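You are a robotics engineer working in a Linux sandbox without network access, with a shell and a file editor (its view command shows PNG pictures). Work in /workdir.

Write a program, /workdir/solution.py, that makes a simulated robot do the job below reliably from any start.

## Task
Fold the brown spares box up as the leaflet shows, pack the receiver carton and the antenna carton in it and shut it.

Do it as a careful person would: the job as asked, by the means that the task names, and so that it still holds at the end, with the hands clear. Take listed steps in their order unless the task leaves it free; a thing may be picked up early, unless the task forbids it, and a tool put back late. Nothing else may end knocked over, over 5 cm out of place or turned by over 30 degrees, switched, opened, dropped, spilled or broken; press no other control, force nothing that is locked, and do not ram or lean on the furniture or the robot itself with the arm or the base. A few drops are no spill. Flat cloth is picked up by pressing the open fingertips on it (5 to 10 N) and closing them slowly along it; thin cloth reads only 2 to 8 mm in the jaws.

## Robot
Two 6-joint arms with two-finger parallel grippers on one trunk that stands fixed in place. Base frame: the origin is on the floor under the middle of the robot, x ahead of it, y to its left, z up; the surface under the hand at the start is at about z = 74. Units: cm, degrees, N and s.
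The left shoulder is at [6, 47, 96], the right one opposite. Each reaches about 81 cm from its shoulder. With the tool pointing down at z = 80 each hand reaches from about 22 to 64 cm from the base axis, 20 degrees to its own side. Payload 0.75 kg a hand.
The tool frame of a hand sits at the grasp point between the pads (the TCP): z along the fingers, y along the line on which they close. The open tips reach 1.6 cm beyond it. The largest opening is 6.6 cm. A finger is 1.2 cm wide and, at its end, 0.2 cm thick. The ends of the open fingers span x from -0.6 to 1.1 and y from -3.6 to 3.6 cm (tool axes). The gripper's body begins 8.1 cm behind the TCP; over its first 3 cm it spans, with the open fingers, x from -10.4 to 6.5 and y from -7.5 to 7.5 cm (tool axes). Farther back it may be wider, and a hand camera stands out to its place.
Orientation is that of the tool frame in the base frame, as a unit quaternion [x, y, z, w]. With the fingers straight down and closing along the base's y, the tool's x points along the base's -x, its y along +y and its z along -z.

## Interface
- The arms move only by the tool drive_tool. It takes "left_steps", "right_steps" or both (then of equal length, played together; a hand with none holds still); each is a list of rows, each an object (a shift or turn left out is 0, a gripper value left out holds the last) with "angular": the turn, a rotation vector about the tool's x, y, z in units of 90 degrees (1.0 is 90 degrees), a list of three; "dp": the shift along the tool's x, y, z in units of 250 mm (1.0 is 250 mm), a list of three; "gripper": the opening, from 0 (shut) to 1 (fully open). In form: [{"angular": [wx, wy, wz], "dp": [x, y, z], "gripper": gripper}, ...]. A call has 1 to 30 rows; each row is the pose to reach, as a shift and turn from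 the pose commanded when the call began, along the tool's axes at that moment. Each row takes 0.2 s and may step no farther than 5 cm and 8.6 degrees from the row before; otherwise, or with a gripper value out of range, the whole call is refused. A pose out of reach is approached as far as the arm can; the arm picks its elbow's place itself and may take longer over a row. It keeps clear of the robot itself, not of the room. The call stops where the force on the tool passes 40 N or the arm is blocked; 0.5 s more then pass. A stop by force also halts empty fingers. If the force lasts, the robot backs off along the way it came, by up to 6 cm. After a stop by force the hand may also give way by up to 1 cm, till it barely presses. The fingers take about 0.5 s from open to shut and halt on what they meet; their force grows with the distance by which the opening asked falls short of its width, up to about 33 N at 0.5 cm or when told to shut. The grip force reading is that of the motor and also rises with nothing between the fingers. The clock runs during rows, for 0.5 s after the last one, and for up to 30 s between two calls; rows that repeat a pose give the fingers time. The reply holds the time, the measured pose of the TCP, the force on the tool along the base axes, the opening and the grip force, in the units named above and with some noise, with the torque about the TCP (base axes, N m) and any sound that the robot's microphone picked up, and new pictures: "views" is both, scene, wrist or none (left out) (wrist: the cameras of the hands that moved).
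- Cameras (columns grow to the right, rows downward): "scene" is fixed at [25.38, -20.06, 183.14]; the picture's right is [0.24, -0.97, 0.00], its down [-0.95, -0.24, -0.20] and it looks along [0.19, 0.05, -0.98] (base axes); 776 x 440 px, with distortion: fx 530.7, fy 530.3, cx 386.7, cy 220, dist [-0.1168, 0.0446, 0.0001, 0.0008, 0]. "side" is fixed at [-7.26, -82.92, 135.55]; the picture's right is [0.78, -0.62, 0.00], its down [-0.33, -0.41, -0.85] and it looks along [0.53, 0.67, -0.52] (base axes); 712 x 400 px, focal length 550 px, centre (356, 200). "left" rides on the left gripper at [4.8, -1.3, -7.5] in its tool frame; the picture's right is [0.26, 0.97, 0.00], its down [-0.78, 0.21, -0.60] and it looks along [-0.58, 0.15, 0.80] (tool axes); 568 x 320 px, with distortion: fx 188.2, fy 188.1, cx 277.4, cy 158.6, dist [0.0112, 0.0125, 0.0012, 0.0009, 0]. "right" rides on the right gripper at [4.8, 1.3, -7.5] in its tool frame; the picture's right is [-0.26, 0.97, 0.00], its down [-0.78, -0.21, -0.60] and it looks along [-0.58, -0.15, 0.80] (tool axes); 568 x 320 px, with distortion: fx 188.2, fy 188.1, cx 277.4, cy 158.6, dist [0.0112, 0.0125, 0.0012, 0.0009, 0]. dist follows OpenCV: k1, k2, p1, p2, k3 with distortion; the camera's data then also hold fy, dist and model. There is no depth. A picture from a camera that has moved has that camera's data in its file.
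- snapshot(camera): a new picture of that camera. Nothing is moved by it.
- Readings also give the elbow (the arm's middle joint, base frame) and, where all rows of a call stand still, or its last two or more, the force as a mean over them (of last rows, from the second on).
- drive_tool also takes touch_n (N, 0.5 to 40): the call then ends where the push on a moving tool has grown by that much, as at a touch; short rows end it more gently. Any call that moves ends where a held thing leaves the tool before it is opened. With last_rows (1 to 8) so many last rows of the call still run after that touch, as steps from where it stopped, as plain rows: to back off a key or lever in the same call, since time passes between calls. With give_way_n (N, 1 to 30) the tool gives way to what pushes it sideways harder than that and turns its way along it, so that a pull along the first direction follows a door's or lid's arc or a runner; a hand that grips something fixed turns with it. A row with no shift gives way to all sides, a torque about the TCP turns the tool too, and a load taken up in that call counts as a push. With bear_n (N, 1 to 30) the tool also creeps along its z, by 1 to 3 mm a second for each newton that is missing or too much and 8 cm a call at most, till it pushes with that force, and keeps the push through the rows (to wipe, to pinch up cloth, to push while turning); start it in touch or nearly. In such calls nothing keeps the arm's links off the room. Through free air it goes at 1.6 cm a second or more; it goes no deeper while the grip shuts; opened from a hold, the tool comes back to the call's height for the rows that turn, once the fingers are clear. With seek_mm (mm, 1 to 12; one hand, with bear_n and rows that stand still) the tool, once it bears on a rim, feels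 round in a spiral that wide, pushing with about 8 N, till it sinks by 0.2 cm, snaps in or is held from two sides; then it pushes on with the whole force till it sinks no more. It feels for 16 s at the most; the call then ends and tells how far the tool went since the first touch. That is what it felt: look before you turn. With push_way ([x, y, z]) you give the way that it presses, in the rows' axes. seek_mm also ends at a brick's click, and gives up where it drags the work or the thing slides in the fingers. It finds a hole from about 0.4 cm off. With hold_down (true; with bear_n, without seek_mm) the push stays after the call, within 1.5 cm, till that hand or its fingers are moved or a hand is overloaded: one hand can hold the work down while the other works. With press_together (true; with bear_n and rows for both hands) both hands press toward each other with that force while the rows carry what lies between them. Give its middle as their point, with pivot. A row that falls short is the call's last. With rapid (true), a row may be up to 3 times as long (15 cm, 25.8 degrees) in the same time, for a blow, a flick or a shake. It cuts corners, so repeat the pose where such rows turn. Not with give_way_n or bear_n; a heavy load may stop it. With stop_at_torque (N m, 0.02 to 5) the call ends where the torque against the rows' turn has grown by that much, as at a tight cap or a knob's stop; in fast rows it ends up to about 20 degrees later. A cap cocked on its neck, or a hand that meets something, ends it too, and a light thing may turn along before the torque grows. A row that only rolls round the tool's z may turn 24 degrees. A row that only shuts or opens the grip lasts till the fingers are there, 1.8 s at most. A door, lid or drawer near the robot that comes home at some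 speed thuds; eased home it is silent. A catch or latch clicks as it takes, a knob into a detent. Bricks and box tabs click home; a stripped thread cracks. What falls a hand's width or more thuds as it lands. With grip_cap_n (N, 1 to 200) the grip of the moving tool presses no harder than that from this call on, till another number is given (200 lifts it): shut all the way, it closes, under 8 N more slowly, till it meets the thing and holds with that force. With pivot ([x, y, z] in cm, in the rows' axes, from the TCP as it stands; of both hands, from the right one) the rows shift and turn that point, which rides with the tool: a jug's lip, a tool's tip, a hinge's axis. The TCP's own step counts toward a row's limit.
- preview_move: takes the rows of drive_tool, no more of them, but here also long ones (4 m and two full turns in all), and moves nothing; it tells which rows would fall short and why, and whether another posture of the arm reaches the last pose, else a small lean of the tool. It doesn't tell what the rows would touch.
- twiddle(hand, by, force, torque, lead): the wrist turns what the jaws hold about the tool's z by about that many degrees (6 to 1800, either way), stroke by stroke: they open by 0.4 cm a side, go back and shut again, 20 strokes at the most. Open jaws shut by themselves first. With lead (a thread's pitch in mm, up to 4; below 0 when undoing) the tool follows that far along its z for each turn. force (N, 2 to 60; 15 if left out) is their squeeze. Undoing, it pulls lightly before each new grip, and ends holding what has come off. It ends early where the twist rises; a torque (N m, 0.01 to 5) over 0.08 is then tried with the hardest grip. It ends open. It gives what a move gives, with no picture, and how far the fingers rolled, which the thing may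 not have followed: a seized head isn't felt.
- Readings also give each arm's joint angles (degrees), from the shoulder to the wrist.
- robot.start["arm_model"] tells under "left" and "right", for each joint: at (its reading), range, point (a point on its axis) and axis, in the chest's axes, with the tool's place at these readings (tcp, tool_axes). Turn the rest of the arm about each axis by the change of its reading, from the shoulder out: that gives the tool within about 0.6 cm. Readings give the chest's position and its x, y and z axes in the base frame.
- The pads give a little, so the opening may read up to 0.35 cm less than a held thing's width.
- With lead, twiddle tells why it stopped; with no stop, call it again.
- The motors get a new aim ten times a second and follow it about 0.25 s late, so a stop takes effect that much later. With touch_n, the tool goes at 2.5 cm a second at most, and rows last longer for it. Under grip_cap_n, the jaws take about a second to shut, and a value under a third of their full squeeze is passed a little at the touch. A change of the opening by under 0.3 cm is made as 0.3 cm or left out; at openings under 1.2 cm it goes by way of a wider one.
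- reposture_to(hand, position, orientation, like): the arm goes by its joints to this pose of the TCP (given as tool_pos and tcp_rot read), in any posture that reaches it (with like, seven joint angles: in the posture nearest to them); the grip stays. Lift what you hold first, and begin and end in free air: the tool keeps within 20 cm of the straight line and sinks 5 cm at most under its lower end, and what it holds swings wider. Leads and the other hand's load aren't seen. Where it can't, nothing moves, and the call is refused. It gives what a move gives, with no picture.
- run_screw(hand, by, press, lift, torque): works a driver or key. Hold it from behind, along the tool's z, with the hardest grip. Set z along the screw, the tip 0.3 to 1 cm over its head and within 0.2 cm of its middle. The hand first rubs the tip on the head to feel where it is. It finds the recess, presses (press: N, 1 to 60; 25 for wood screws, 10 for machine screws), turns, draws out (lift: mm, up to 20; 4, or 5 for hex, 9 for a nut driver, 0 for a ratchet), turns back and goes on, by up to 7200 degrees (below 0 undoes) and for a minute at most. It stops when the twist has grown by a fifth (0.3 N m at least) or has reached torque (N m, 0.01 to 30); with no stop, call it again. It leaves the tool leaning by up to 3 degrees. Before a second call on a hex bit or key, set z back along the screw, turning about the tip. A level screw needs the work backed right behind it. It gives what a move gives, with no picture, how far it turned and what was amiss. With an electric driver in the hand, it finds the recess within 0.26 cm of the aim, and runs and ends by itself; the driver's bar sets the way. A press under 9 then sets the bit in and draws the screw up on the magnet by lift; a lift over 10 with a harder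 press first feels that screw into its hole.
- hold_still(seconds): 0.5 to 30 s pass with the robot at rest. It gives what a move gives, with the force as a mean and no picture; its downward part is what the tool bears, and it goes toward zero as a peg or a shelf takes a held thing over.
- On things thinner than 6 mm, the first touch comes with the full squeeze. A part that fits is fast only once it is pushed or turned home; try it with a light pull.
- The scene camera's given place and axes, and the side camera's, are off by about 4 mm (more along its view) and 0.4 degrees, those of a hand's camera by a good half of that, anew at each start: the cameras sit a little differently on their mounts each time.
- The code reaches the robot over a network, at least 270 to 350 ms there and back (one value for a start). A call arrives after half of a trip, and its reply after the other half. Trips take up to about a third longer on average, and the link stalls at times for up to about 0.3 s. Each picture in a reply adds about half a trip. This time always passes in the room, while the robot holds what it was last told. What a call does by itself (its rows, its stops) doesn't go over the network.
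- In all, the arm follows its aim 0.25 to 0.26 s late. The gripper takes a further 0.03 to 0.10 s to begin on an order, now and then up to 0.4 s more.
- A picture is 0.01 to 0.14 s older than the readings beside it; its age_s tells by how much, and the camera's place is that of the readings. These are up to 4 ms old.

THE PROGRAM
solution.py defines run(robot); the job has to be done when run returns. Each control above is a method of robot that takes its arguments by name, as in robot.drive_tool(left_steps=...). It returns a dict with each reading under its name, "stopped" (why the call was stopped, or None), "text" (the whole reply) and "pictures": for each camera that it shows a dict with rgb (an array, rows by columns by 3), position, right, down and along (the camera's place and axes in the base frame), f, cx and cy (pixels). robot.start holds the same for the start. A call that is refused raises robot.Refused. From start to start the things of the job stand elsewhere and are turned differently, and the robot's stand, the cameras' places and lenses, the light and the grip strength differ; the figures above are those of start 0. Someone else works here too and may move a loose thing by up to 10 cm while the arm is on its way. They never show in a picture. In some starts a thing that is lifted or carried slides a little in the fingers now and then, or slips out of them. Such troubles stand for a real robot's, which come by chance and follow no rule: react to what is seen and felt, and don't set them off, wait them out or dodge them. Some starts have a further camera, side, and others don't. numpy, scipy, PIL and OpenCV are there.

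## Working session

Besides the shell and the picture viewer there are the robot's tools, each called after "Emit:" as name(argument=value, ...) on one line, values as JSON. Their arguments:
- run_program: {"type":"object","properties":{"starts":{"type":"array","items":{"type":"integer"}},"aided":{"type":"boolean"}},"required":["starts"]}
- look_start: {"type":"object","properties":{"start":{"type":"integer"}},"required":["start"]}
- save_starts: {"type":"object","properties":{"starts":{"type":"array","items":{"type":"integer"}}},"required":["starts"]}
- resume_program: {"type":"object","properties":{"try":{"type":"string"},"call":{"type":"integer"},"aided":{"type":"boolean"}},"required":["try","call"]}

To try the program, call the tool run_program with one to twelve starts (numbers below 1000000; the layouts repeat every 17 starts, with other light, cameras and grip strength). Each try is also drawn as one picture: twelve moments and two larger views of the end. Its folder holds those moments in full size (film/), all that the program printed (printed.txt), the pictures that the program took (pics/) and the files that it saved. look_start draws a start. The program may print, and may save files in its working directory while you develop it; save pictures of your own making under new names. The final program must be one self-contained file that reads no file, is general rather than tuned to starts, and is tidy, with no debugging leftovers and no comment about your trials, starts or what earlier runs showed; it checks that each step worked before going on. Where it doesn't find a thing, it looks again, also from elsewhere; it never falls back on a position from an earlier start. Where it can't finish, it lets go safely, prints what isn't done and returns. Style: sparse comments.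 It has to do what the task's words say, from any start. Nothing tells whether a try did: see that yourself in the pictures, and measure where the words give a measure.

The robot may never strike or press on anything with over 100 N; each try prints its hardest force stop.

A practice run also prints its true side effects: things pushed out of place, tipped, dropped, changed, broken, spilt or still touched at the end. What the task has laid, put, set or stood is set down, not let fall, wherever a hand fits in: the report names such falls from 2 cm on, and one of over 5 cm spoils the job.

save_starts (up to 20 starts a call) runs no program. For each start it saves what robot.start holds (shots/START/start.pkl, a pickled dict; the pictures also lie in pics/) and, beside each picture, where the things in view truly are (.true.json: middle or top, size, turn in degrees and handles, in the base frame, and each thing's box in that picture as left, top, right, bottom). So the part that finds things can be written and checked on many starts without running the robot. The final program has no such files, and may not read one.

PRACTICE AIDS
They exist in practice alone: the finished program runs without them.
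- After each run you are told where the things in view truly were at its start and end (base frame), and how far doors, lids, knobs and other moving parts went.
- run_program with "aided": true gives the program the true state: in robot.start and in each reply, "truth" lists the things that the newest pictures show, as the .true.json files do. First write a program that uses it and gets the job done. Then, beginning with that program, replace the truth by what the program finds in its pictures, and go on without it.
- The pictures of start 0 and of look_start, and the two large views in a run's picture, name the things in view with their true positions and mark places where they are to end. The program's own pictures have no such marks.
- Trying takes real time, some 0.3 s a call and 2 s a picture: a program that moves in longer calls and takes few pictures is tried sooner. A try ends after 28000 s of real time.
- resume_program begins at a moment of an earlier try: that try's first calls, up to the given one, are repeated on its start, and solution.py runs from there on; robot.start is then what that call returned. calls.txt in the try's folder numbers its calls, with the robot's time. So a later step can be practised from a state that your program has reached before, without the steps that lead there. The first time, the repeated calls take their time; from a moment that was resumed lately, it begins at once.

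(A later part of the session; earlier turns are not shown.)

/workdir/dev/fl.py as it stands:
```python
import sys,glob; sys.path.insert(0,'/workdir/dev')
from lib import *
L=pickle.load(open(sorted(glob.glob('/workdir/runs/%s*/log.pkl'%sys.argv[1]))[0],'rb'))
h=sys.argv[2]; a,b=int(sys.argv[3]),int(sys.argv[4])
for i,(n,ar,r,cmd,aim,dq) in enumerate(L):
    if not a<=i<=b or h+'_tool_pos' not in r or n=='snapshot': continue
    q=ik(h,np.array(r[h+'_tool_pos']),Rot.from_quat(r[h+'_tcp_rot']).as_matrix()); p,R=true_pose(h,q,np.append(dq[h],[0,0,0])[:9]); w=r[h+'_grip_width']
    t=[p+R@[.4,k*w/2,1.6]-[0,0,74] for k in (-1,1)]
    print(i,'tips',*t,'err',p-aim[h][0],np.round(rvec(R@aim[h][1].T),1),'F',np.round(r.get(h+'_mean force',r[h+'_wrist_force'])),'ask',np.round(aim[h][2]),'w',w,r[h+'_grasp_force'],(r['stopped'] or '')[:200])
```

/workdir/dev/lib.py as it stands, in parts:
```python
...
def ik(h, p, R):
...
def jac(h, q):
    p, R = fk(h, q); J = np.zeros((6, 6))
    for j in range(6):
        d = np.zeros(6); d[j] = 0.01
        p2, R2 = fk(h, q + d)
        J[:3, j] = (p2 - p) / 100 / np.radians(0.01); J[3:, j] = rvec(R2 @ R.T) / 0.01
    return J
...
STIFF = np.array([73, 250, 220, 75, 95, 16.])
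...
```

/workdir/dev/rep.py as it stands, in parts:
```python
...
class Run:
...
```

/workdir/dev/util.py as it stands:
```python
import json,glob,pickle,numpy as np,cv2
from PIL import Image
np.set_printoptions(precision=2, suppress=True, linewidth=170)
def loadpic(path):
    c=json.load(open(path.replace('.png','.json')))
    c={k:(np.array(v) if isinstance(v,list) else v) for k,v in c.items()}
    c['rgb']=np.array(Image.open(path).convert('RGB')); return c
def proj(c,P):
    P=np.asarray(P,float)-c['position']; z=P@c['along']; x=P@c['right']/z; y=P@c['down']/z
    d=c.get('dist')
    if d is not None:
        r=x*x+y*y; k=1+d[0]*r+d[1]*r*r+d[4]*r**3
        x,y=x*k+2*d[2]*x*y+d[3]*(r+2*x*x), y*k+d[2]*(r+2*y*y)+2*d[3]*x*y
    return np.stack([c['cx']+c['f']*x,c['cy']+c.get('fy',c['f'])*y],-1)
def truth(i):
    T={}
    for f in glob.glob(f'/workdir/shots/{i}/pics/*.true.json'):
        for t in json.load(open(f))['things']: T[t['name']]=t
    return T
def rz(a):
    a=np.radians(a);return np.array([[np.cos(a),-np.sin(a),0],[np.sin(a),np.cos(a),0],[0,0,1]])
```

View /workdir/a.png

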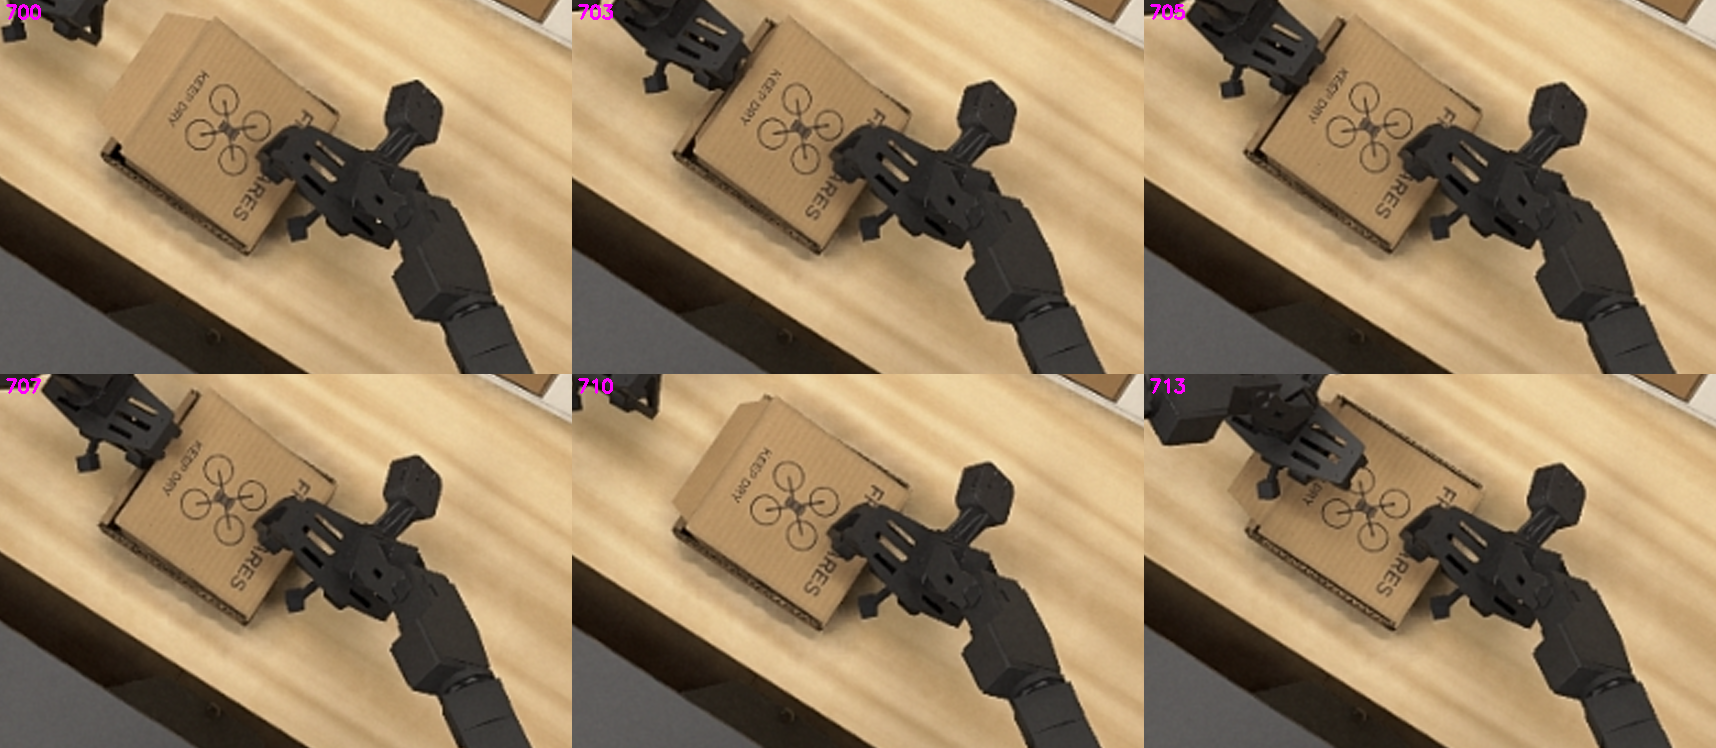

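```bash
cd /workdir; python3 dev/fl.py 064_start38 left 467 480 | cut -c1-170; python3 dev/fl.py 064_start38 right 473 480 | cut -c1-170; echo; python3 dev/fl.py 064_start27 left 492 500 | cut -c1-170; python3 dev/fl.py 064_start27 right 494 498 | cut -c1-170;  grep -h "^\[4\(67\|78\|34\)\]\|^\[39\|^\[40" runs/064_start38/dbg.txt | cut -c1-220; python3 dev/rep.py 064_start38 3 434 w467 478
```

```text
468 tips [34.03 15.69 13.68] [34.03 15.69 13.68] err [ 0.28  0.09 -0.31] [0.4 0.6 0.4] F [0. 1. 2.] ask [0. 0. 0.] w 0.0 4.7 
470 tips [33.66 15.74  7.01] [33.66 15.74  7.01] err [-0.09  0.15  0.02] [0.3 0.2 0.2] F [-1.  1.  3.] ask [0. 0. 0.] w 0.0 4.8 
471 tips [33.66 15.56  6.65] [33.66 15.56  6.65] err [-0.09 -0.03  0.05] [0.  0.3 0.3] F [-3.  3.  3.] ask [0. 0. 0.] w 0.0 5.3 
472 tips [33.87 15.33  5.91] [33.87 15.33  5.91] err [ 0.12 -0.26  0.2 ] [-0.6 -0.7 -0.4] F [-3.  3.  4.] ask [0. 0. 0.] w 0.0 5.2 
473 tips [33.92 15.22  5.88] [33.92 15.22  5.88] err [ 0.05 -0.11 -0.03] [-0.2 -0.7 -0.8] F [-4.  4.  6.] ask [  0.   0. -10.] w 0.0 4.8 
474 tips [33.93 15.19  5.88] [33.93 15.19  5.88] err [ 0.07 -0.14 -0.03] [-0.1 -0.7 -1. ] F [-4.  3.  6.] ask [  0.   0. -10.] w 0.0 4.9 
475 tips [33.95 15.18  5.88] [33.95 15.18  5.88] err [ 0.08 -0.15 -0.03] [-0.1 -0.9 -0.9] F [-3.  3.  5.] ask [  0.   0. -10.] w 0.0 4.8 
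476 tips [34.03 15.27  5.69] [34.03 15.27  5.69] err [ 0.16 -0.07 -0.21] [ 0.4 -0.9 -0.8] F [-1.  1.  2.] ask [  0.   0. -10.] w 0.0 5.8 
477 tips [34.03 15.28  5.67] [34.03 15.28  5.67] err [ 0.16 -0.06 -0.23] [ 0.4 -0.9 -0.8] F [-1.  1.  2.] ask [  0.   0. -10.] w 0.0 5.6 
479 tips [34.02 15.27  5.64] [34.02 15.27  5.64] err [ 0.14 -0.07 -0.26] [ 0.5 -0.9 -0.8] F [-2.  0.  2.] ask [  0.   0. -10.] w 0.0 5.0 
480 tips [34.01 15.27  5.63] [34.01 15.27  5.63] err [ 0.14 -0.07 -0.27] [ 0.5 -0.9 -0.8] F [-1.  1.  1.] ask [  0.   0. -10.] w 0.0 5.2 
473 tips [ 26.96 -49.23  26.38] [ 27.07 -42.66  26.4 ] err [-0.58  0.04 -0.01] [ 0.1  0.  -0.9] F [4. 1. 0.] ask [0. 0. 0.] w 6.57 0.1 
474 tips [ 37.83 -28.73   6.96] [ 37.83 -28.73   6.96] err [ 0.15 -0.2  -0.04] [-0.1  0.4 -0.3] F [ 1. -0.  2.] ask [0. 0. 0.] w 0.0 24.4 
475 tips [ 38.17 -28.49   0.79] [ 38.17 -28.49   0.79] err [0.49 0.04 0.09] [-0.   0.  -0.1] F [-4. -1.  4.] ask [0. 0. 0.] w 0.0 24.2 
476 tips [ 36.67 -20.38  14.83] [ 36.67 -20.38  14.83] err [-0.27 -0.17 -0.14] [-0.4 -0.1  0.1] F [-0. -0. -5.] ask [0. 0. 0.] w 0.0 23.9 
477 tips [34.97  4.04 24.1 ] [34.97  4.04 24.1 ] err [ 0.21 -0.21 -0.51] [-0.4 -0.3  0.2] F [-6. -8. -0.] ask [0. 0. 0.] w 0.0 24.1 
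479 tips [ 36.56 -21.58  12.42] [ 36.56 -21.58  12.42] err [-0.54  0.48  0.35] [0.4 0.3 0. ] F [2. 1. 4.] ask [0. 0. 0.] w 0.0 24.8 
480 tips [ 36.85 -26.87  24.34] [ 36.85 -26.87  24.34] err [-0.15 -0.32 -0.08] [ 0.2 -0.1  0. ] F [-0.  0. -4.] ask [0. 0. 0.] w 0.0 24.5 

492 tips [34.45 14.81  5.91] [34.45 14.81  5.91] err [-0.08 -0.13  0.21] [-0.   0.  -0.3] F [-4.  4.  8.] ask [0. 0. 0.] w 0.0 0.0 
493 tips [34.49 14.74  5.89] [34.49 14.74  5.89] err [ 0.04 -0.05 -0.03] [-0.4  0.   0.2] F [ 2. -1. 14.] ask [  0.   0. -10.] w 0.0 0.1 
494 tips [34.49 14.75  5.89] [34.49 14.75  5.89] err [ 0.04 -0.04 -0.03] [-0.4  0.1  0.4] F [ 2. -1. 13.] ask [  0.   0. -10.] w 0.0 0.0 
495 tips [34.48 14.75  5.89] [34.48 14.75  5.89] err [ 0.03 -0.04 -0.03] [-0.4  0.1  0.4] F [ 3. -1. 13.] ask [  0.   0. -10.] w 0.0 0.0 
496 tips [34.46 14.78  5.87] [34.46 14.78  5.87] err [ 0.01 -0.01 -0.05] [-0.4  0.1  0.4] F [ 2.  0. 15.] ask [  0.   0. -10.] w 0.0 0.1 
497 tips [34.46 14.78  5.87] [34.46 14.78  5.87] err [ 0.01 -0.01 -0.05] [-0.4  0.1  0.4] F [ 2.  1. 13.] ask [  0.   0. -10.] w 0.0 0.0 
499 tips [34.45 14.79  5.87] [34.45 14.79  5.87] err [-0.   -0.   -0.05] [-0.4  0.1  0.4] F [ 1. -1. 14.] ask [  0.   0. -10.] w 0.0 0.0 
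500 tips [34.45 14.79  5.87] [34.45 14.79  5.87] err [-0.   -0.   -0.05] [-0.4  0.1  0.4] F [ 2. -0. 13.] ask [  0.   0. -10.] w 0.0 0.0 
494 tips [ 36.82 -29.37   7.07] [ 36.82 -29.37   7.07] err [ 0.27 -0.06  0.07] [-0.2 -0.  -0.5] F [1. 0. 2.] ask [0. 0. 0.] w 0.0 23.5 
495 tips [ 36.85 -29.34   0.81] [ 36.85 -29.34   0.81] err [ 0.31 -0.02  0.12] [-0.2 -0.1  0.1] F [-3. -0.  4.] ask [0. 0. 0.] w 0.0 24.3 
496 tips [ 36.03 -21.32  14.69] [ 36.03 -21.32  14.69] err [-0.14 -0.35 -0.28] [-0.3 -0.3  0.1] F [ 0. -1. -5.] ask [0. 0. 0.] w 0.0 24.2 
497 tips [35.05  3.6  24.36] [35.05  3.6  24.36] err [ 0.    0.04 -0.24] [-0.5 -0.1 -0.1] F [-5. -7. -1.] ask [0. 0. 0.] w 0.0 24.0 
[40] down 5.04 15.1 [0.21 0.1  0.41] | (47.3,-31.6,166) d(-0.1,0.0,0) 
[395] landed [ 4.54 -8.13  6.3 ] [-4.01 -8.48  1.95] | (37.4,1.0,184) d(-0.3,-0.2,1) SN=90 SF=88 ENf=90 ENb=80 EFf=90 EFb=74 fro=90 top=72 inn=108
[398] pressed [ 4.49 -8.04  6.1 ] [0.7, 2.7, 18.2] [-3.85 -8.55  0.88] [2.2, -3.5, 9.6] 5.8 | (37.4,1.1,184) d(-0.3,-0.3,1) SN=89 SF=89 ENf=90 ENb=80 EFf=90 EFb=74 fro=90 top=86 inn=94
[407] open 5.0 [-4.22 -6.91  1.51] 0.0 | (37.4,1.2,184) d(-0.3,-0.4,1) SN=89 SF=89 ENf=90 ENb=80 EFf=90 EFb=74 fro=90 top=87 inn=92
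[434] look 0.95 ENb:89 EFb:89 | (37.6,0.9,184) d(-0.2,-0.0,0) ENf=90 EFf=90 fro=90 top=87 inn=93
[467] look 0.91  | (34.5,8.4,185) d(-0.1,-0.1,-0) SN=89 ENf=90 EFf=90 fro=90 top=87 inn=93 fla=20
[478] up 88 | (33.1,23.6,185) d(-0.1,-15.3,-0) t18 SN=89 SF=89 ENb=90 EFb=87 fro=90 top=86 inn=93 bac=31 lid=15 fla=22
```

```bash
cd /workdir; cat > dev/jq.py <<'E'
import sys; sys.path.insert(0,'/workdir/dev')
from rep import *
r=Run(sys.argv[1]); h=sys.argv[2]
for j in range(int(sys.argv[3]),int(sys.argv[4])+1):
    e=r.L[j]; l=r.last[j]
    if e[0]=='snapshot': continue
    q=ik(h,np.array(l[h+'_tool_pos']),Rot.from_quat(l[h+'_tcp_rot']).as_matrix()); qc=ik(h,*e[3][h]); a=e[4][h]; qa=ik(h,a[0]-e[5][h][6:],a[1])-e[5][h][:6]; J=jac(h,q)
    tau=-J.T@np.r_[l[h+'_wrist_force'],l[h+'_ft_torque']]
    print(j,'q',np.round(q[:5]),'cmd-read',(qc-q)[:5],'aim-read',(qa-q)[:5],'tau/K',np.degrees(tau/STIFF)[:5],'ff',np.degrees(J[:3].T@a[2]/STIFF)[1:3])
E
python3 dev/jq.py 064_start38 left 466 477; python3 dev/jq.py 064_start27 left 488 494
```

```text
466 q [ 13. -27. 124.  -1.  81.] cmd-read [ 0.19 -0.04 -0.05 -0.32  0.2 ] aim-read [ 0.9   1.09 -1.16 -0.7   0.84] tau/K [ 0.11  0.02  0.    0.14 -0.04] ff [0. 0.]
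468 q [ 30.  10. 130.  80.  38.] cmd-read [ 0.46 -0.15  0.96  0.87 -0.03] aim-read [ 0.26 -0.67  0.5   0.62  0.09] tau/K [ 0.08  0.21  0.08 -0.04 -0.17] ff [0. 0.]
470 q [ 30.  22. 132.  97.  38.] cmd-read [0.2  0.87 0.02 0.54 0.47] aim-read [-0.    0.35 -0.29  0.29  0.35] tau/K [-0.03  0.19  0.05 -0.06 -0.13] ff [0. 0.]
471 q [ 31.  23. 131.  99.  39.] cmd-read [0.02 0.72 0.01 0.09 0.29] aim-read [-0.18  0.2  -0.17 -0.16  0.17] tau/K [-0.2   0.27 -0.13  0.1  -0.32] ff [0. 0.]
472 q [ 31.  25. 131. 101.  39.] cmd-read [ 0.08  0.46  0.03 -0.34 -0.3 ] aim-read [-0.12 -0.06  0.25 -0.59 -0.42] tau/K [-0.1   0.19 -0.24  0.16 -0.26] ff [0. 0.]
473 q [ 31.  25. 130. 100.  39.] cmd-read [ 0.25  0.21  0.38 -0.58 -1.23] aim-read [ 0.05 -0.31  0.29  0.07 -0.36] tau/K [-0.14  0.4  -0.17  0.17 -0.55] ff [0.9  0.55]
474 q [ 31.  25. 130.  99.  39.] cmd-read [ 0.2   0.21  0.51 -0.33 -1.13] aim-read [-0.   -0.31  0.41  0.32 -0.26] tau/K [-0.19  0.32 -0.19  0.17 -0.5 ] ff [0.9  0.55]
475 q [ 31.  25. 130. 100.  39.] cmd-read [ 0.15  0.22  0.47 -0.55 -1.06] aim-read [-0.05 -0.3   0.38  0.1  -0.19] tau/K [-0.24  0.31 -0.2   0.16 -0.49] ff [0.9  0.55]
476 q [ 31.  25. 130. 100.  38.] cmd-read [ 0.11  0.11  0.57 -0.37 -0.53] aim-read [-0.09 -0.41  0.48  0.28  0.34] tau/K [-0.19  0.18 -0.    0.01 -0.27] ff [0.9  0.55]
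477 q [ 31.  25. 130. 100.  38.] cmd-read [ 0.13  0.07  0.57 -0.41 -0.54] aim-read [-0.07 -0.45  0.47  0.24  0.33] tau/K [-0.11  0.13 -0.01  0.03 -0.2 ] ff [0.9  0.55]
488 q [ 27.  11. 127.  79.  43.] cmd-read [ 0.75  0.64  0.07  0.53 -0.26] aim-read [ 0.55  0.12 -0.39  0.28 -0.14] tau/K [ 0.54  0.16  0.17 -0.14  0.04] ff [0. 0.]
490 q [ 28.  23. 127.  94.  42.] cmd-read [0.15 0.59 0.64 0.35 0.12] aim-read [-0.05  0.07  0.34  0.1   0.18] tau/K [ 0.47  0.3   0.33 -0.31 -0.1 ] ff [0. 0.]
491 q [ 28.  24. 128.  95.  42.] cmd-read [-0.01  0.65  0.16  0.22  0.22] aim-read [-0.21  0.13 -0.01 -0.03  0.24] tau/K [-0.05  0.23  0.08 -0.07 -0.17] ff [0. 0.]
492 q [ 28.  26. 127.  96.  42.] cmd-read [ 0.02  0.82 -0.11  0.84  0.01] aim-read [-0.18  0.3   0.12  0.59 -0.07] tau/K [-0.04  0.54 -0.11  0.09 -0.6 ] ff [0. 0.]
493 q [ 28.  26. 128.  97.  42.] cmd-read [ 0.24  1.2   1.   -0.97 -1.16] aim-read [ 0.04 -0.24 -0.03 -0.76 -0.29] tau/K [ 0.27  1.33  0.97 -0.79 -1.03] ff [0.92 0.56]
494 q [ 28.  26. 128.  98.  42.] cmd-read [ 0.23  1.23  0.92 -1.15 -1.1 ] aim-read [ 0.03 -0.2  -0.1  -0.94 -0.23] tau/K [ 0.35  1.25  0.97 -0.82 -0.93] ff [0.92 0.56]
```

```bash
cd /workdir && wc -l dev/{base,kin,bot,vis,eyes,shade,cart,hand,aid,job}.py && cat dev/base.py dev/kin.py dev/bot.py
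```

```text
   19 dev/base.py
   33 dev/kin.py
   98 dev/bot.py
  136 dev/vis.py
   58 dev/eyes.py
   61 dev/shade.py
   33 dev/cart.py
   52 dev/hand.py
   27 dev/aid.py
  463 dev/job.py
  980 total
import numpy as np, pickle, glob, re
from contextlib import suppress
from scipy.spatial.transform import Rotation as Rot, Slerp
np.set_printoptions(precision=2, suppress=True, linewidth=170)
SH = {'left': np.array([6., 47, 96]), 'right': np.array([6., -47, 96])}
def unit(v):
    v = np.asarray(v, float); return v / np.linalg.norm(v)
def rz(a): return Rot.from_euler('z', a, degrees=True).as_matrix()
def rot(ax, a): return Rot.from_rotvec(unit(ax) * np.radians(a)).as_matrix()
def frame(z, y):
    z = unit(z); y = unit(np.asarray(y, float) - np.dot(y, z) * z)
    return np.column_stack([np.cross(y, z), y, z])
DOWN = frame([0, 0, -1], [0, 1, 0])
def turn(v): return Rot.from_rotvec(np.radians(v)).as_matrix()
def rvec(R): return np.degrees(Rot.from_matrix(R).as_rotvec())
X, Y, Z = np.eye(3)
def sd(a): return np.sin(np.radians(a))
def cd(a): return np.cos(np.radians(a))
def td(a): return np.tan(np.radians(a))
LIM = np.array([[-175, 175], [-104, 70], [2, 178], [-175, 175], [-105, 126], [-175, 175.]])
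L1, L2, L3, BEND = 30.594, 30.0, 20.0, 11.31
def rx(a): return rot([1, 0, 0], a)
def ry(a): return rot([0, 1, 0], a)
SGN = {'left': -1, 'right': 1}
FLANGE = np.array([[0, 0, 1.], [0, 1, 0], [-1, 0, 0]])
def fk(h, q, links=False):
    s = SGN[h]; W = rz(s * q[0])
    elbow = SH[h] + W @ ry(q[1] + BEND) @ [0, 0, L1]
    F = W @ ry(q[1] + q[2] - 90); wrist = elbow + F[:, 0] * L2
    R = F @ rx(s * q[3]) @ ry(q[4]) @ rx(s * q[5]) @ FLANGE
    return (elbow, wrist) if links else (wrist + R[:, 2] * L3, R)
def ik(h, p, R):
    s = SGN[h]; d = p - R[:, 2] * L3 - SH[h]; n = np.linalg.norm(d)
    az = np.degrees(np.arctan2(d[1], d[0])); n = min(n, L1 + L2 - 1e-6)
    a = np.degrees(np.arccos((L1 ** 2 + n * n - L2 ** 2) / (2 * L1 * n)))
    b = np.degrees(np.arccos((n * n - L1 ** 2 - L2 ** 2) / (2 * L1 * L2)))
    q1 = np.degrees(np.arctan2(np.hypot(d[0], d[1]), d[2])) - a - BEND; q2 = b + BEND
    M = (rz(az) @ ry(q1 + q2 - 90)).T @ R @ FLANGE.T
    q4 = np.degrees(np.arccos(np.clip(M[0, 0], -1, 1)))
    q3 = np.degrees(np.arctan2(M[1, 0], -M[2, 0])); q5 = np.degrees(np.arctan2(M[0, 1], M[0, 2]))
    return np.array([s * az, q1, q2, s * q3, q4, s * q5])
def true_pose(h, q, error):
    """The tool's pose at these readings; error holds six joint offsets and the shift of the arm's foot."""
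    p, R = fk(h, q + error[:6])
    return p + error[6:], R
def jac(h, q):
    p, R = fk(h, q); J = np.zeros((6, 6))
    for j in range(6):
        d = np.zeros(6); d[j] = 0.01
        p2, R2 = fk(h, q + d)
        J[:3, j] = (p2 - p) / 100 / np.radians(0.01); J[3:, j] = rvec(R2 @ R.T) / 0.01
    return J
PLAY = np.array([.2, .52, .46, .25, .12, .2])
STIFF = np.array([73, 250, 220, 75, 95, 16.])
DECK_X, DECK_Z = 18, 83.3
BODY = np.array([(x, u * y, z) for x, y, z in ((6.3, 2.5, -7), (3, 7.5, -8), (-3.5, 7.5, -8), (-11.8, 2.2, -9)) for u in (1, -1)])
class Stopped(Exception): pass
def toward(p0, R0, p, R):
    """As much of the way to the second pose as one row may go."""
    swing = rvec(R0.T @ R); part = 1 / max(1, np.linalg.norm(p - p0) / 4.95, np.linalg.norm(swing) / 8.5)
    return p0 + part * (p - p0), R0 @ turn(part * swing)
class Bot:
    """Moves the arms in true coordinates: joint errors, play and give are allowed for."""
    def __init__(s, robot):
        s.robot = robot; s.last = dict(robot.start); s.log = []; s.sounds = []
        s.dq = {h: np.zeros(9) for h in SH}
        s.side = {h: np.zeros(6) for h in SH}
        s.cmd, s.aim = {}, {}
        for h in SH: s.settle(h)
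        s.keep('start', {}, robot.start)
    def keep(s, name, args, r):
        d = {k: v for k, v in r.items() if k != 'pictures'}
        d['cams'] = {c: {k: v for k, v in p.items() if k != 'rgb'} for c, p in (r.get('pictures') or {}).items()}
        s.log.append((name, args, d, dict(s.cmd), dict(s.aim), dict(s.dq)))
    def save(s): pickle.dump(s.log, open('log.pkl', 'wb'))
    def read(s, h):
        return np.array(s.last[h + '_tool_pos'], float), Rot.from_quat(s.last[h + '_tcp_rot']).as_matrix()
    def pose(s, h): return true_pose(h, ik(h, *s.read(h)), s.dq[h])
    def joints(s, h, p, R): return ik(h, p - s.dq[h][6:], R) - s.dq[h][:6]
    def reaches(s, h, p, R, spare=1.0):
        q = s.joints(h, p, R); p, R = fk(h, q); body = p + BODY @ R.T
        clear = np.all((body[:, 0] > DECK_X + 0.8) | (body[:, 2] > DECK_Z + 0.8))
        return clear and np.linalg.norm(p - L3 * R[:, 2] - SH[h]) < 58.5 - spare and np.all((q > LIM[:, 0] + 4) & (q < LIM[:, 1] - 4))
    def settle(s, h): s.cmd[h] = s.read(h); s.aim[h] = s.pose(h) + (np.zeros(3),)
    def correct(s, h, dq):
        s.aim[h] = true_pose(h, s.joints(h, *s.aim[h][:2]), dq) + s.aim[h][2:]; s.dq[h] = dq
    def call(s, name, **kw):
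        try: r = getattr(s.robot, name)(**kw)
        except s.robot.Refused as why:
            for h in SH: s.settle(h)
            raise Stopped(why)
        s.last.update(r)
        s.sounds.append(r.get('heard') or '')
        s.keep(name, kw, r)
        return r
    def heard(s, word): return any(word in str(sound) for sound in s.sounds)
    def dense(s, h, way, v, w, df):
        p0, R0, F0 = s.aim[h]; out = []
        for p, R, *more in way:
            o = more[0] if more else {}
            p = np.asarray(p, float); rv = rvec(R0.T @ R); F = np.asarray(o.get('F', (0, 0, 0)), float)
            n = o.get('n') or max(1, int(np.ceil(max(np.linalg.norm(p - p0) / o.get('v', v), np.linalg.norm(rv) / w, np.linalg.norm(F - F0) / df))))
            for i in range(1, n + 1):
                out.append((p0 + (p - p0) * i / n, R0 @ Rot.from_rotvec(np.radians(rv) * i / n).as_matrix(), F0 + (F - F0) * i / n, o.get('g')))
            p0, R0, F0 = p, R, F
        return out
    def order(s, h, p, R, F):
        p0, R0, F0 = s.aim[h]; q0 = s.joints(h, p0, R0); q = s.joints(h, p, R); J = jac(h, q)[:3]
        dq = q - q0; dt = J.T @ (F - F0)
        s.side[h] = np.clip(s.side[h] + dq / 0.15 + np.degrees(dt / STIFF) / 0.3 * (np.abs(dq) < 0.1), -1, 1)
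        s.aim[h] = (p, R, F)
        return fk(h, q + PLAY * s.side[h] + np.degrees(J.T @ F / STIFF))
    def send(s, ways, **options):
        """Plays these rows in one call; gives the reply, and per hand the state after each row."""
        states = {h: [] for h in ways}
        for h, way in ways.items():
            p0, R0 = s.cmd[h]; rows = options[h + '_steps'] = []
            for p, R, F, grip in way:
                p, R = s.cmd[h] = toward(*s.cmd[h], *s.order(h, p, R, F))
                rows.append({'dp': (R0.T @ (p - p0) / 25).tolist(), 'angular': (rvec(R0.T @ R) / 90).tolist()})
                if grip is not None: rows[-1]['gripper'] = float(grip)
                states[h].append((s.cmd[h], s.aim[h], s.side[h]))
        return s.call('drive_tool', **options), states
    def resync(s, h, part):
        """Takes this part of the gap between aim and reading to be an error in the pose that is thought commanded."""
        s.cmd[h] = fk(h, ik(h, *s.cmd[h]) + part * (ik(h, *s.read(h)) - s.joints(h, *s.aim[h][:2])))
    def go(s, v=3.0, w=6.0, df=4.0, hold=0, left=None, right=None, free=False, carry=False, **options):
        ways = {h: s.dense(h, way, v, w, df) for h, way in (('left', left), ('right', right)) if way}
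        total = max(map(len, ways.values())) + hold; done = 0
        for way in ways.values(): way += [way[-1]] * (total - len(way))
        while done < total:
            r, states = s.send({h: way[done:done + 24] for h, way in ways.items()}, **options)
            odd = [l for l in r['text'].split('\n') if re.search('reach|sound|heard|click|thud', l)] #D
            if odd: dbg(f'  [{len(s.log) - 1}] NOTE', [l[:150] for l in odd]) #D
            short = re.findall(r'(left|right) hand out of reach.*?row (\d+)', r['text']); played = 24
            if r['stopped']:
                for h in ways: s.settle(h)
                if carry or 'left the tool' not in r['stopped']: raise Stopped(r['stopped'])
                played = int(re.search(r'row (\d+)', r['stopped'] + ' row 24')[1])
                dbg('  left the tool') #D
            elif short:
                played = int(short[0][1])
                for h in ways: s.cmd[h], s.aim[h], s.side[h] = states[h][played - 1]
                for h, _ in short:
                    s.resync(h, 1)
                    if np.linalg.norm(s.pose(h)[0] - s.aim[h][0]) > 5:
                        s.settle(h); raise Stopped(f'the way of the {h} arm is barred')
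            done += played
        for h in ways:
            if free and not short: s.resync(h, 0.8)
```

```bash
cd /workdir; cat mk.sh rs.sh
```

```text
#!/bin/sh
cd /workdir/dev; cat base.py kin.py bot.py vis.py eyes.py shade.py cart.py hand.py aid.py > lib.py; cat lib.py "$@" > ../solution.py
#!/bin/sh
# rs.sh RUN CALL [LAST] [extra.py] : solution resuming at the step stashed at that call
cd /workdir; python3 - "$1" "$2" <<'PY'
import sys,glob,pickle
L=pickle.load(open(sorted(glob.glob('/workdir/runs/%s*/log.pkl'%sys.argv[1]))[0],'rb')); i=int(sys.argv[2]); last={}
for e in L[:i+1]: last.update({k:v for k,v in e[2].items() if k.startswith(('left_','right_'))})
open('/workdir/dev/state.py','w').write(f"STATE = {i}, {L[i][2]['state']!r}, {last!r}\n")
PY
echo "LAST = ${3:-None}" >> dev/state.py; ./mk.sh state.py job.py $4; python3 -c "import solution"
```

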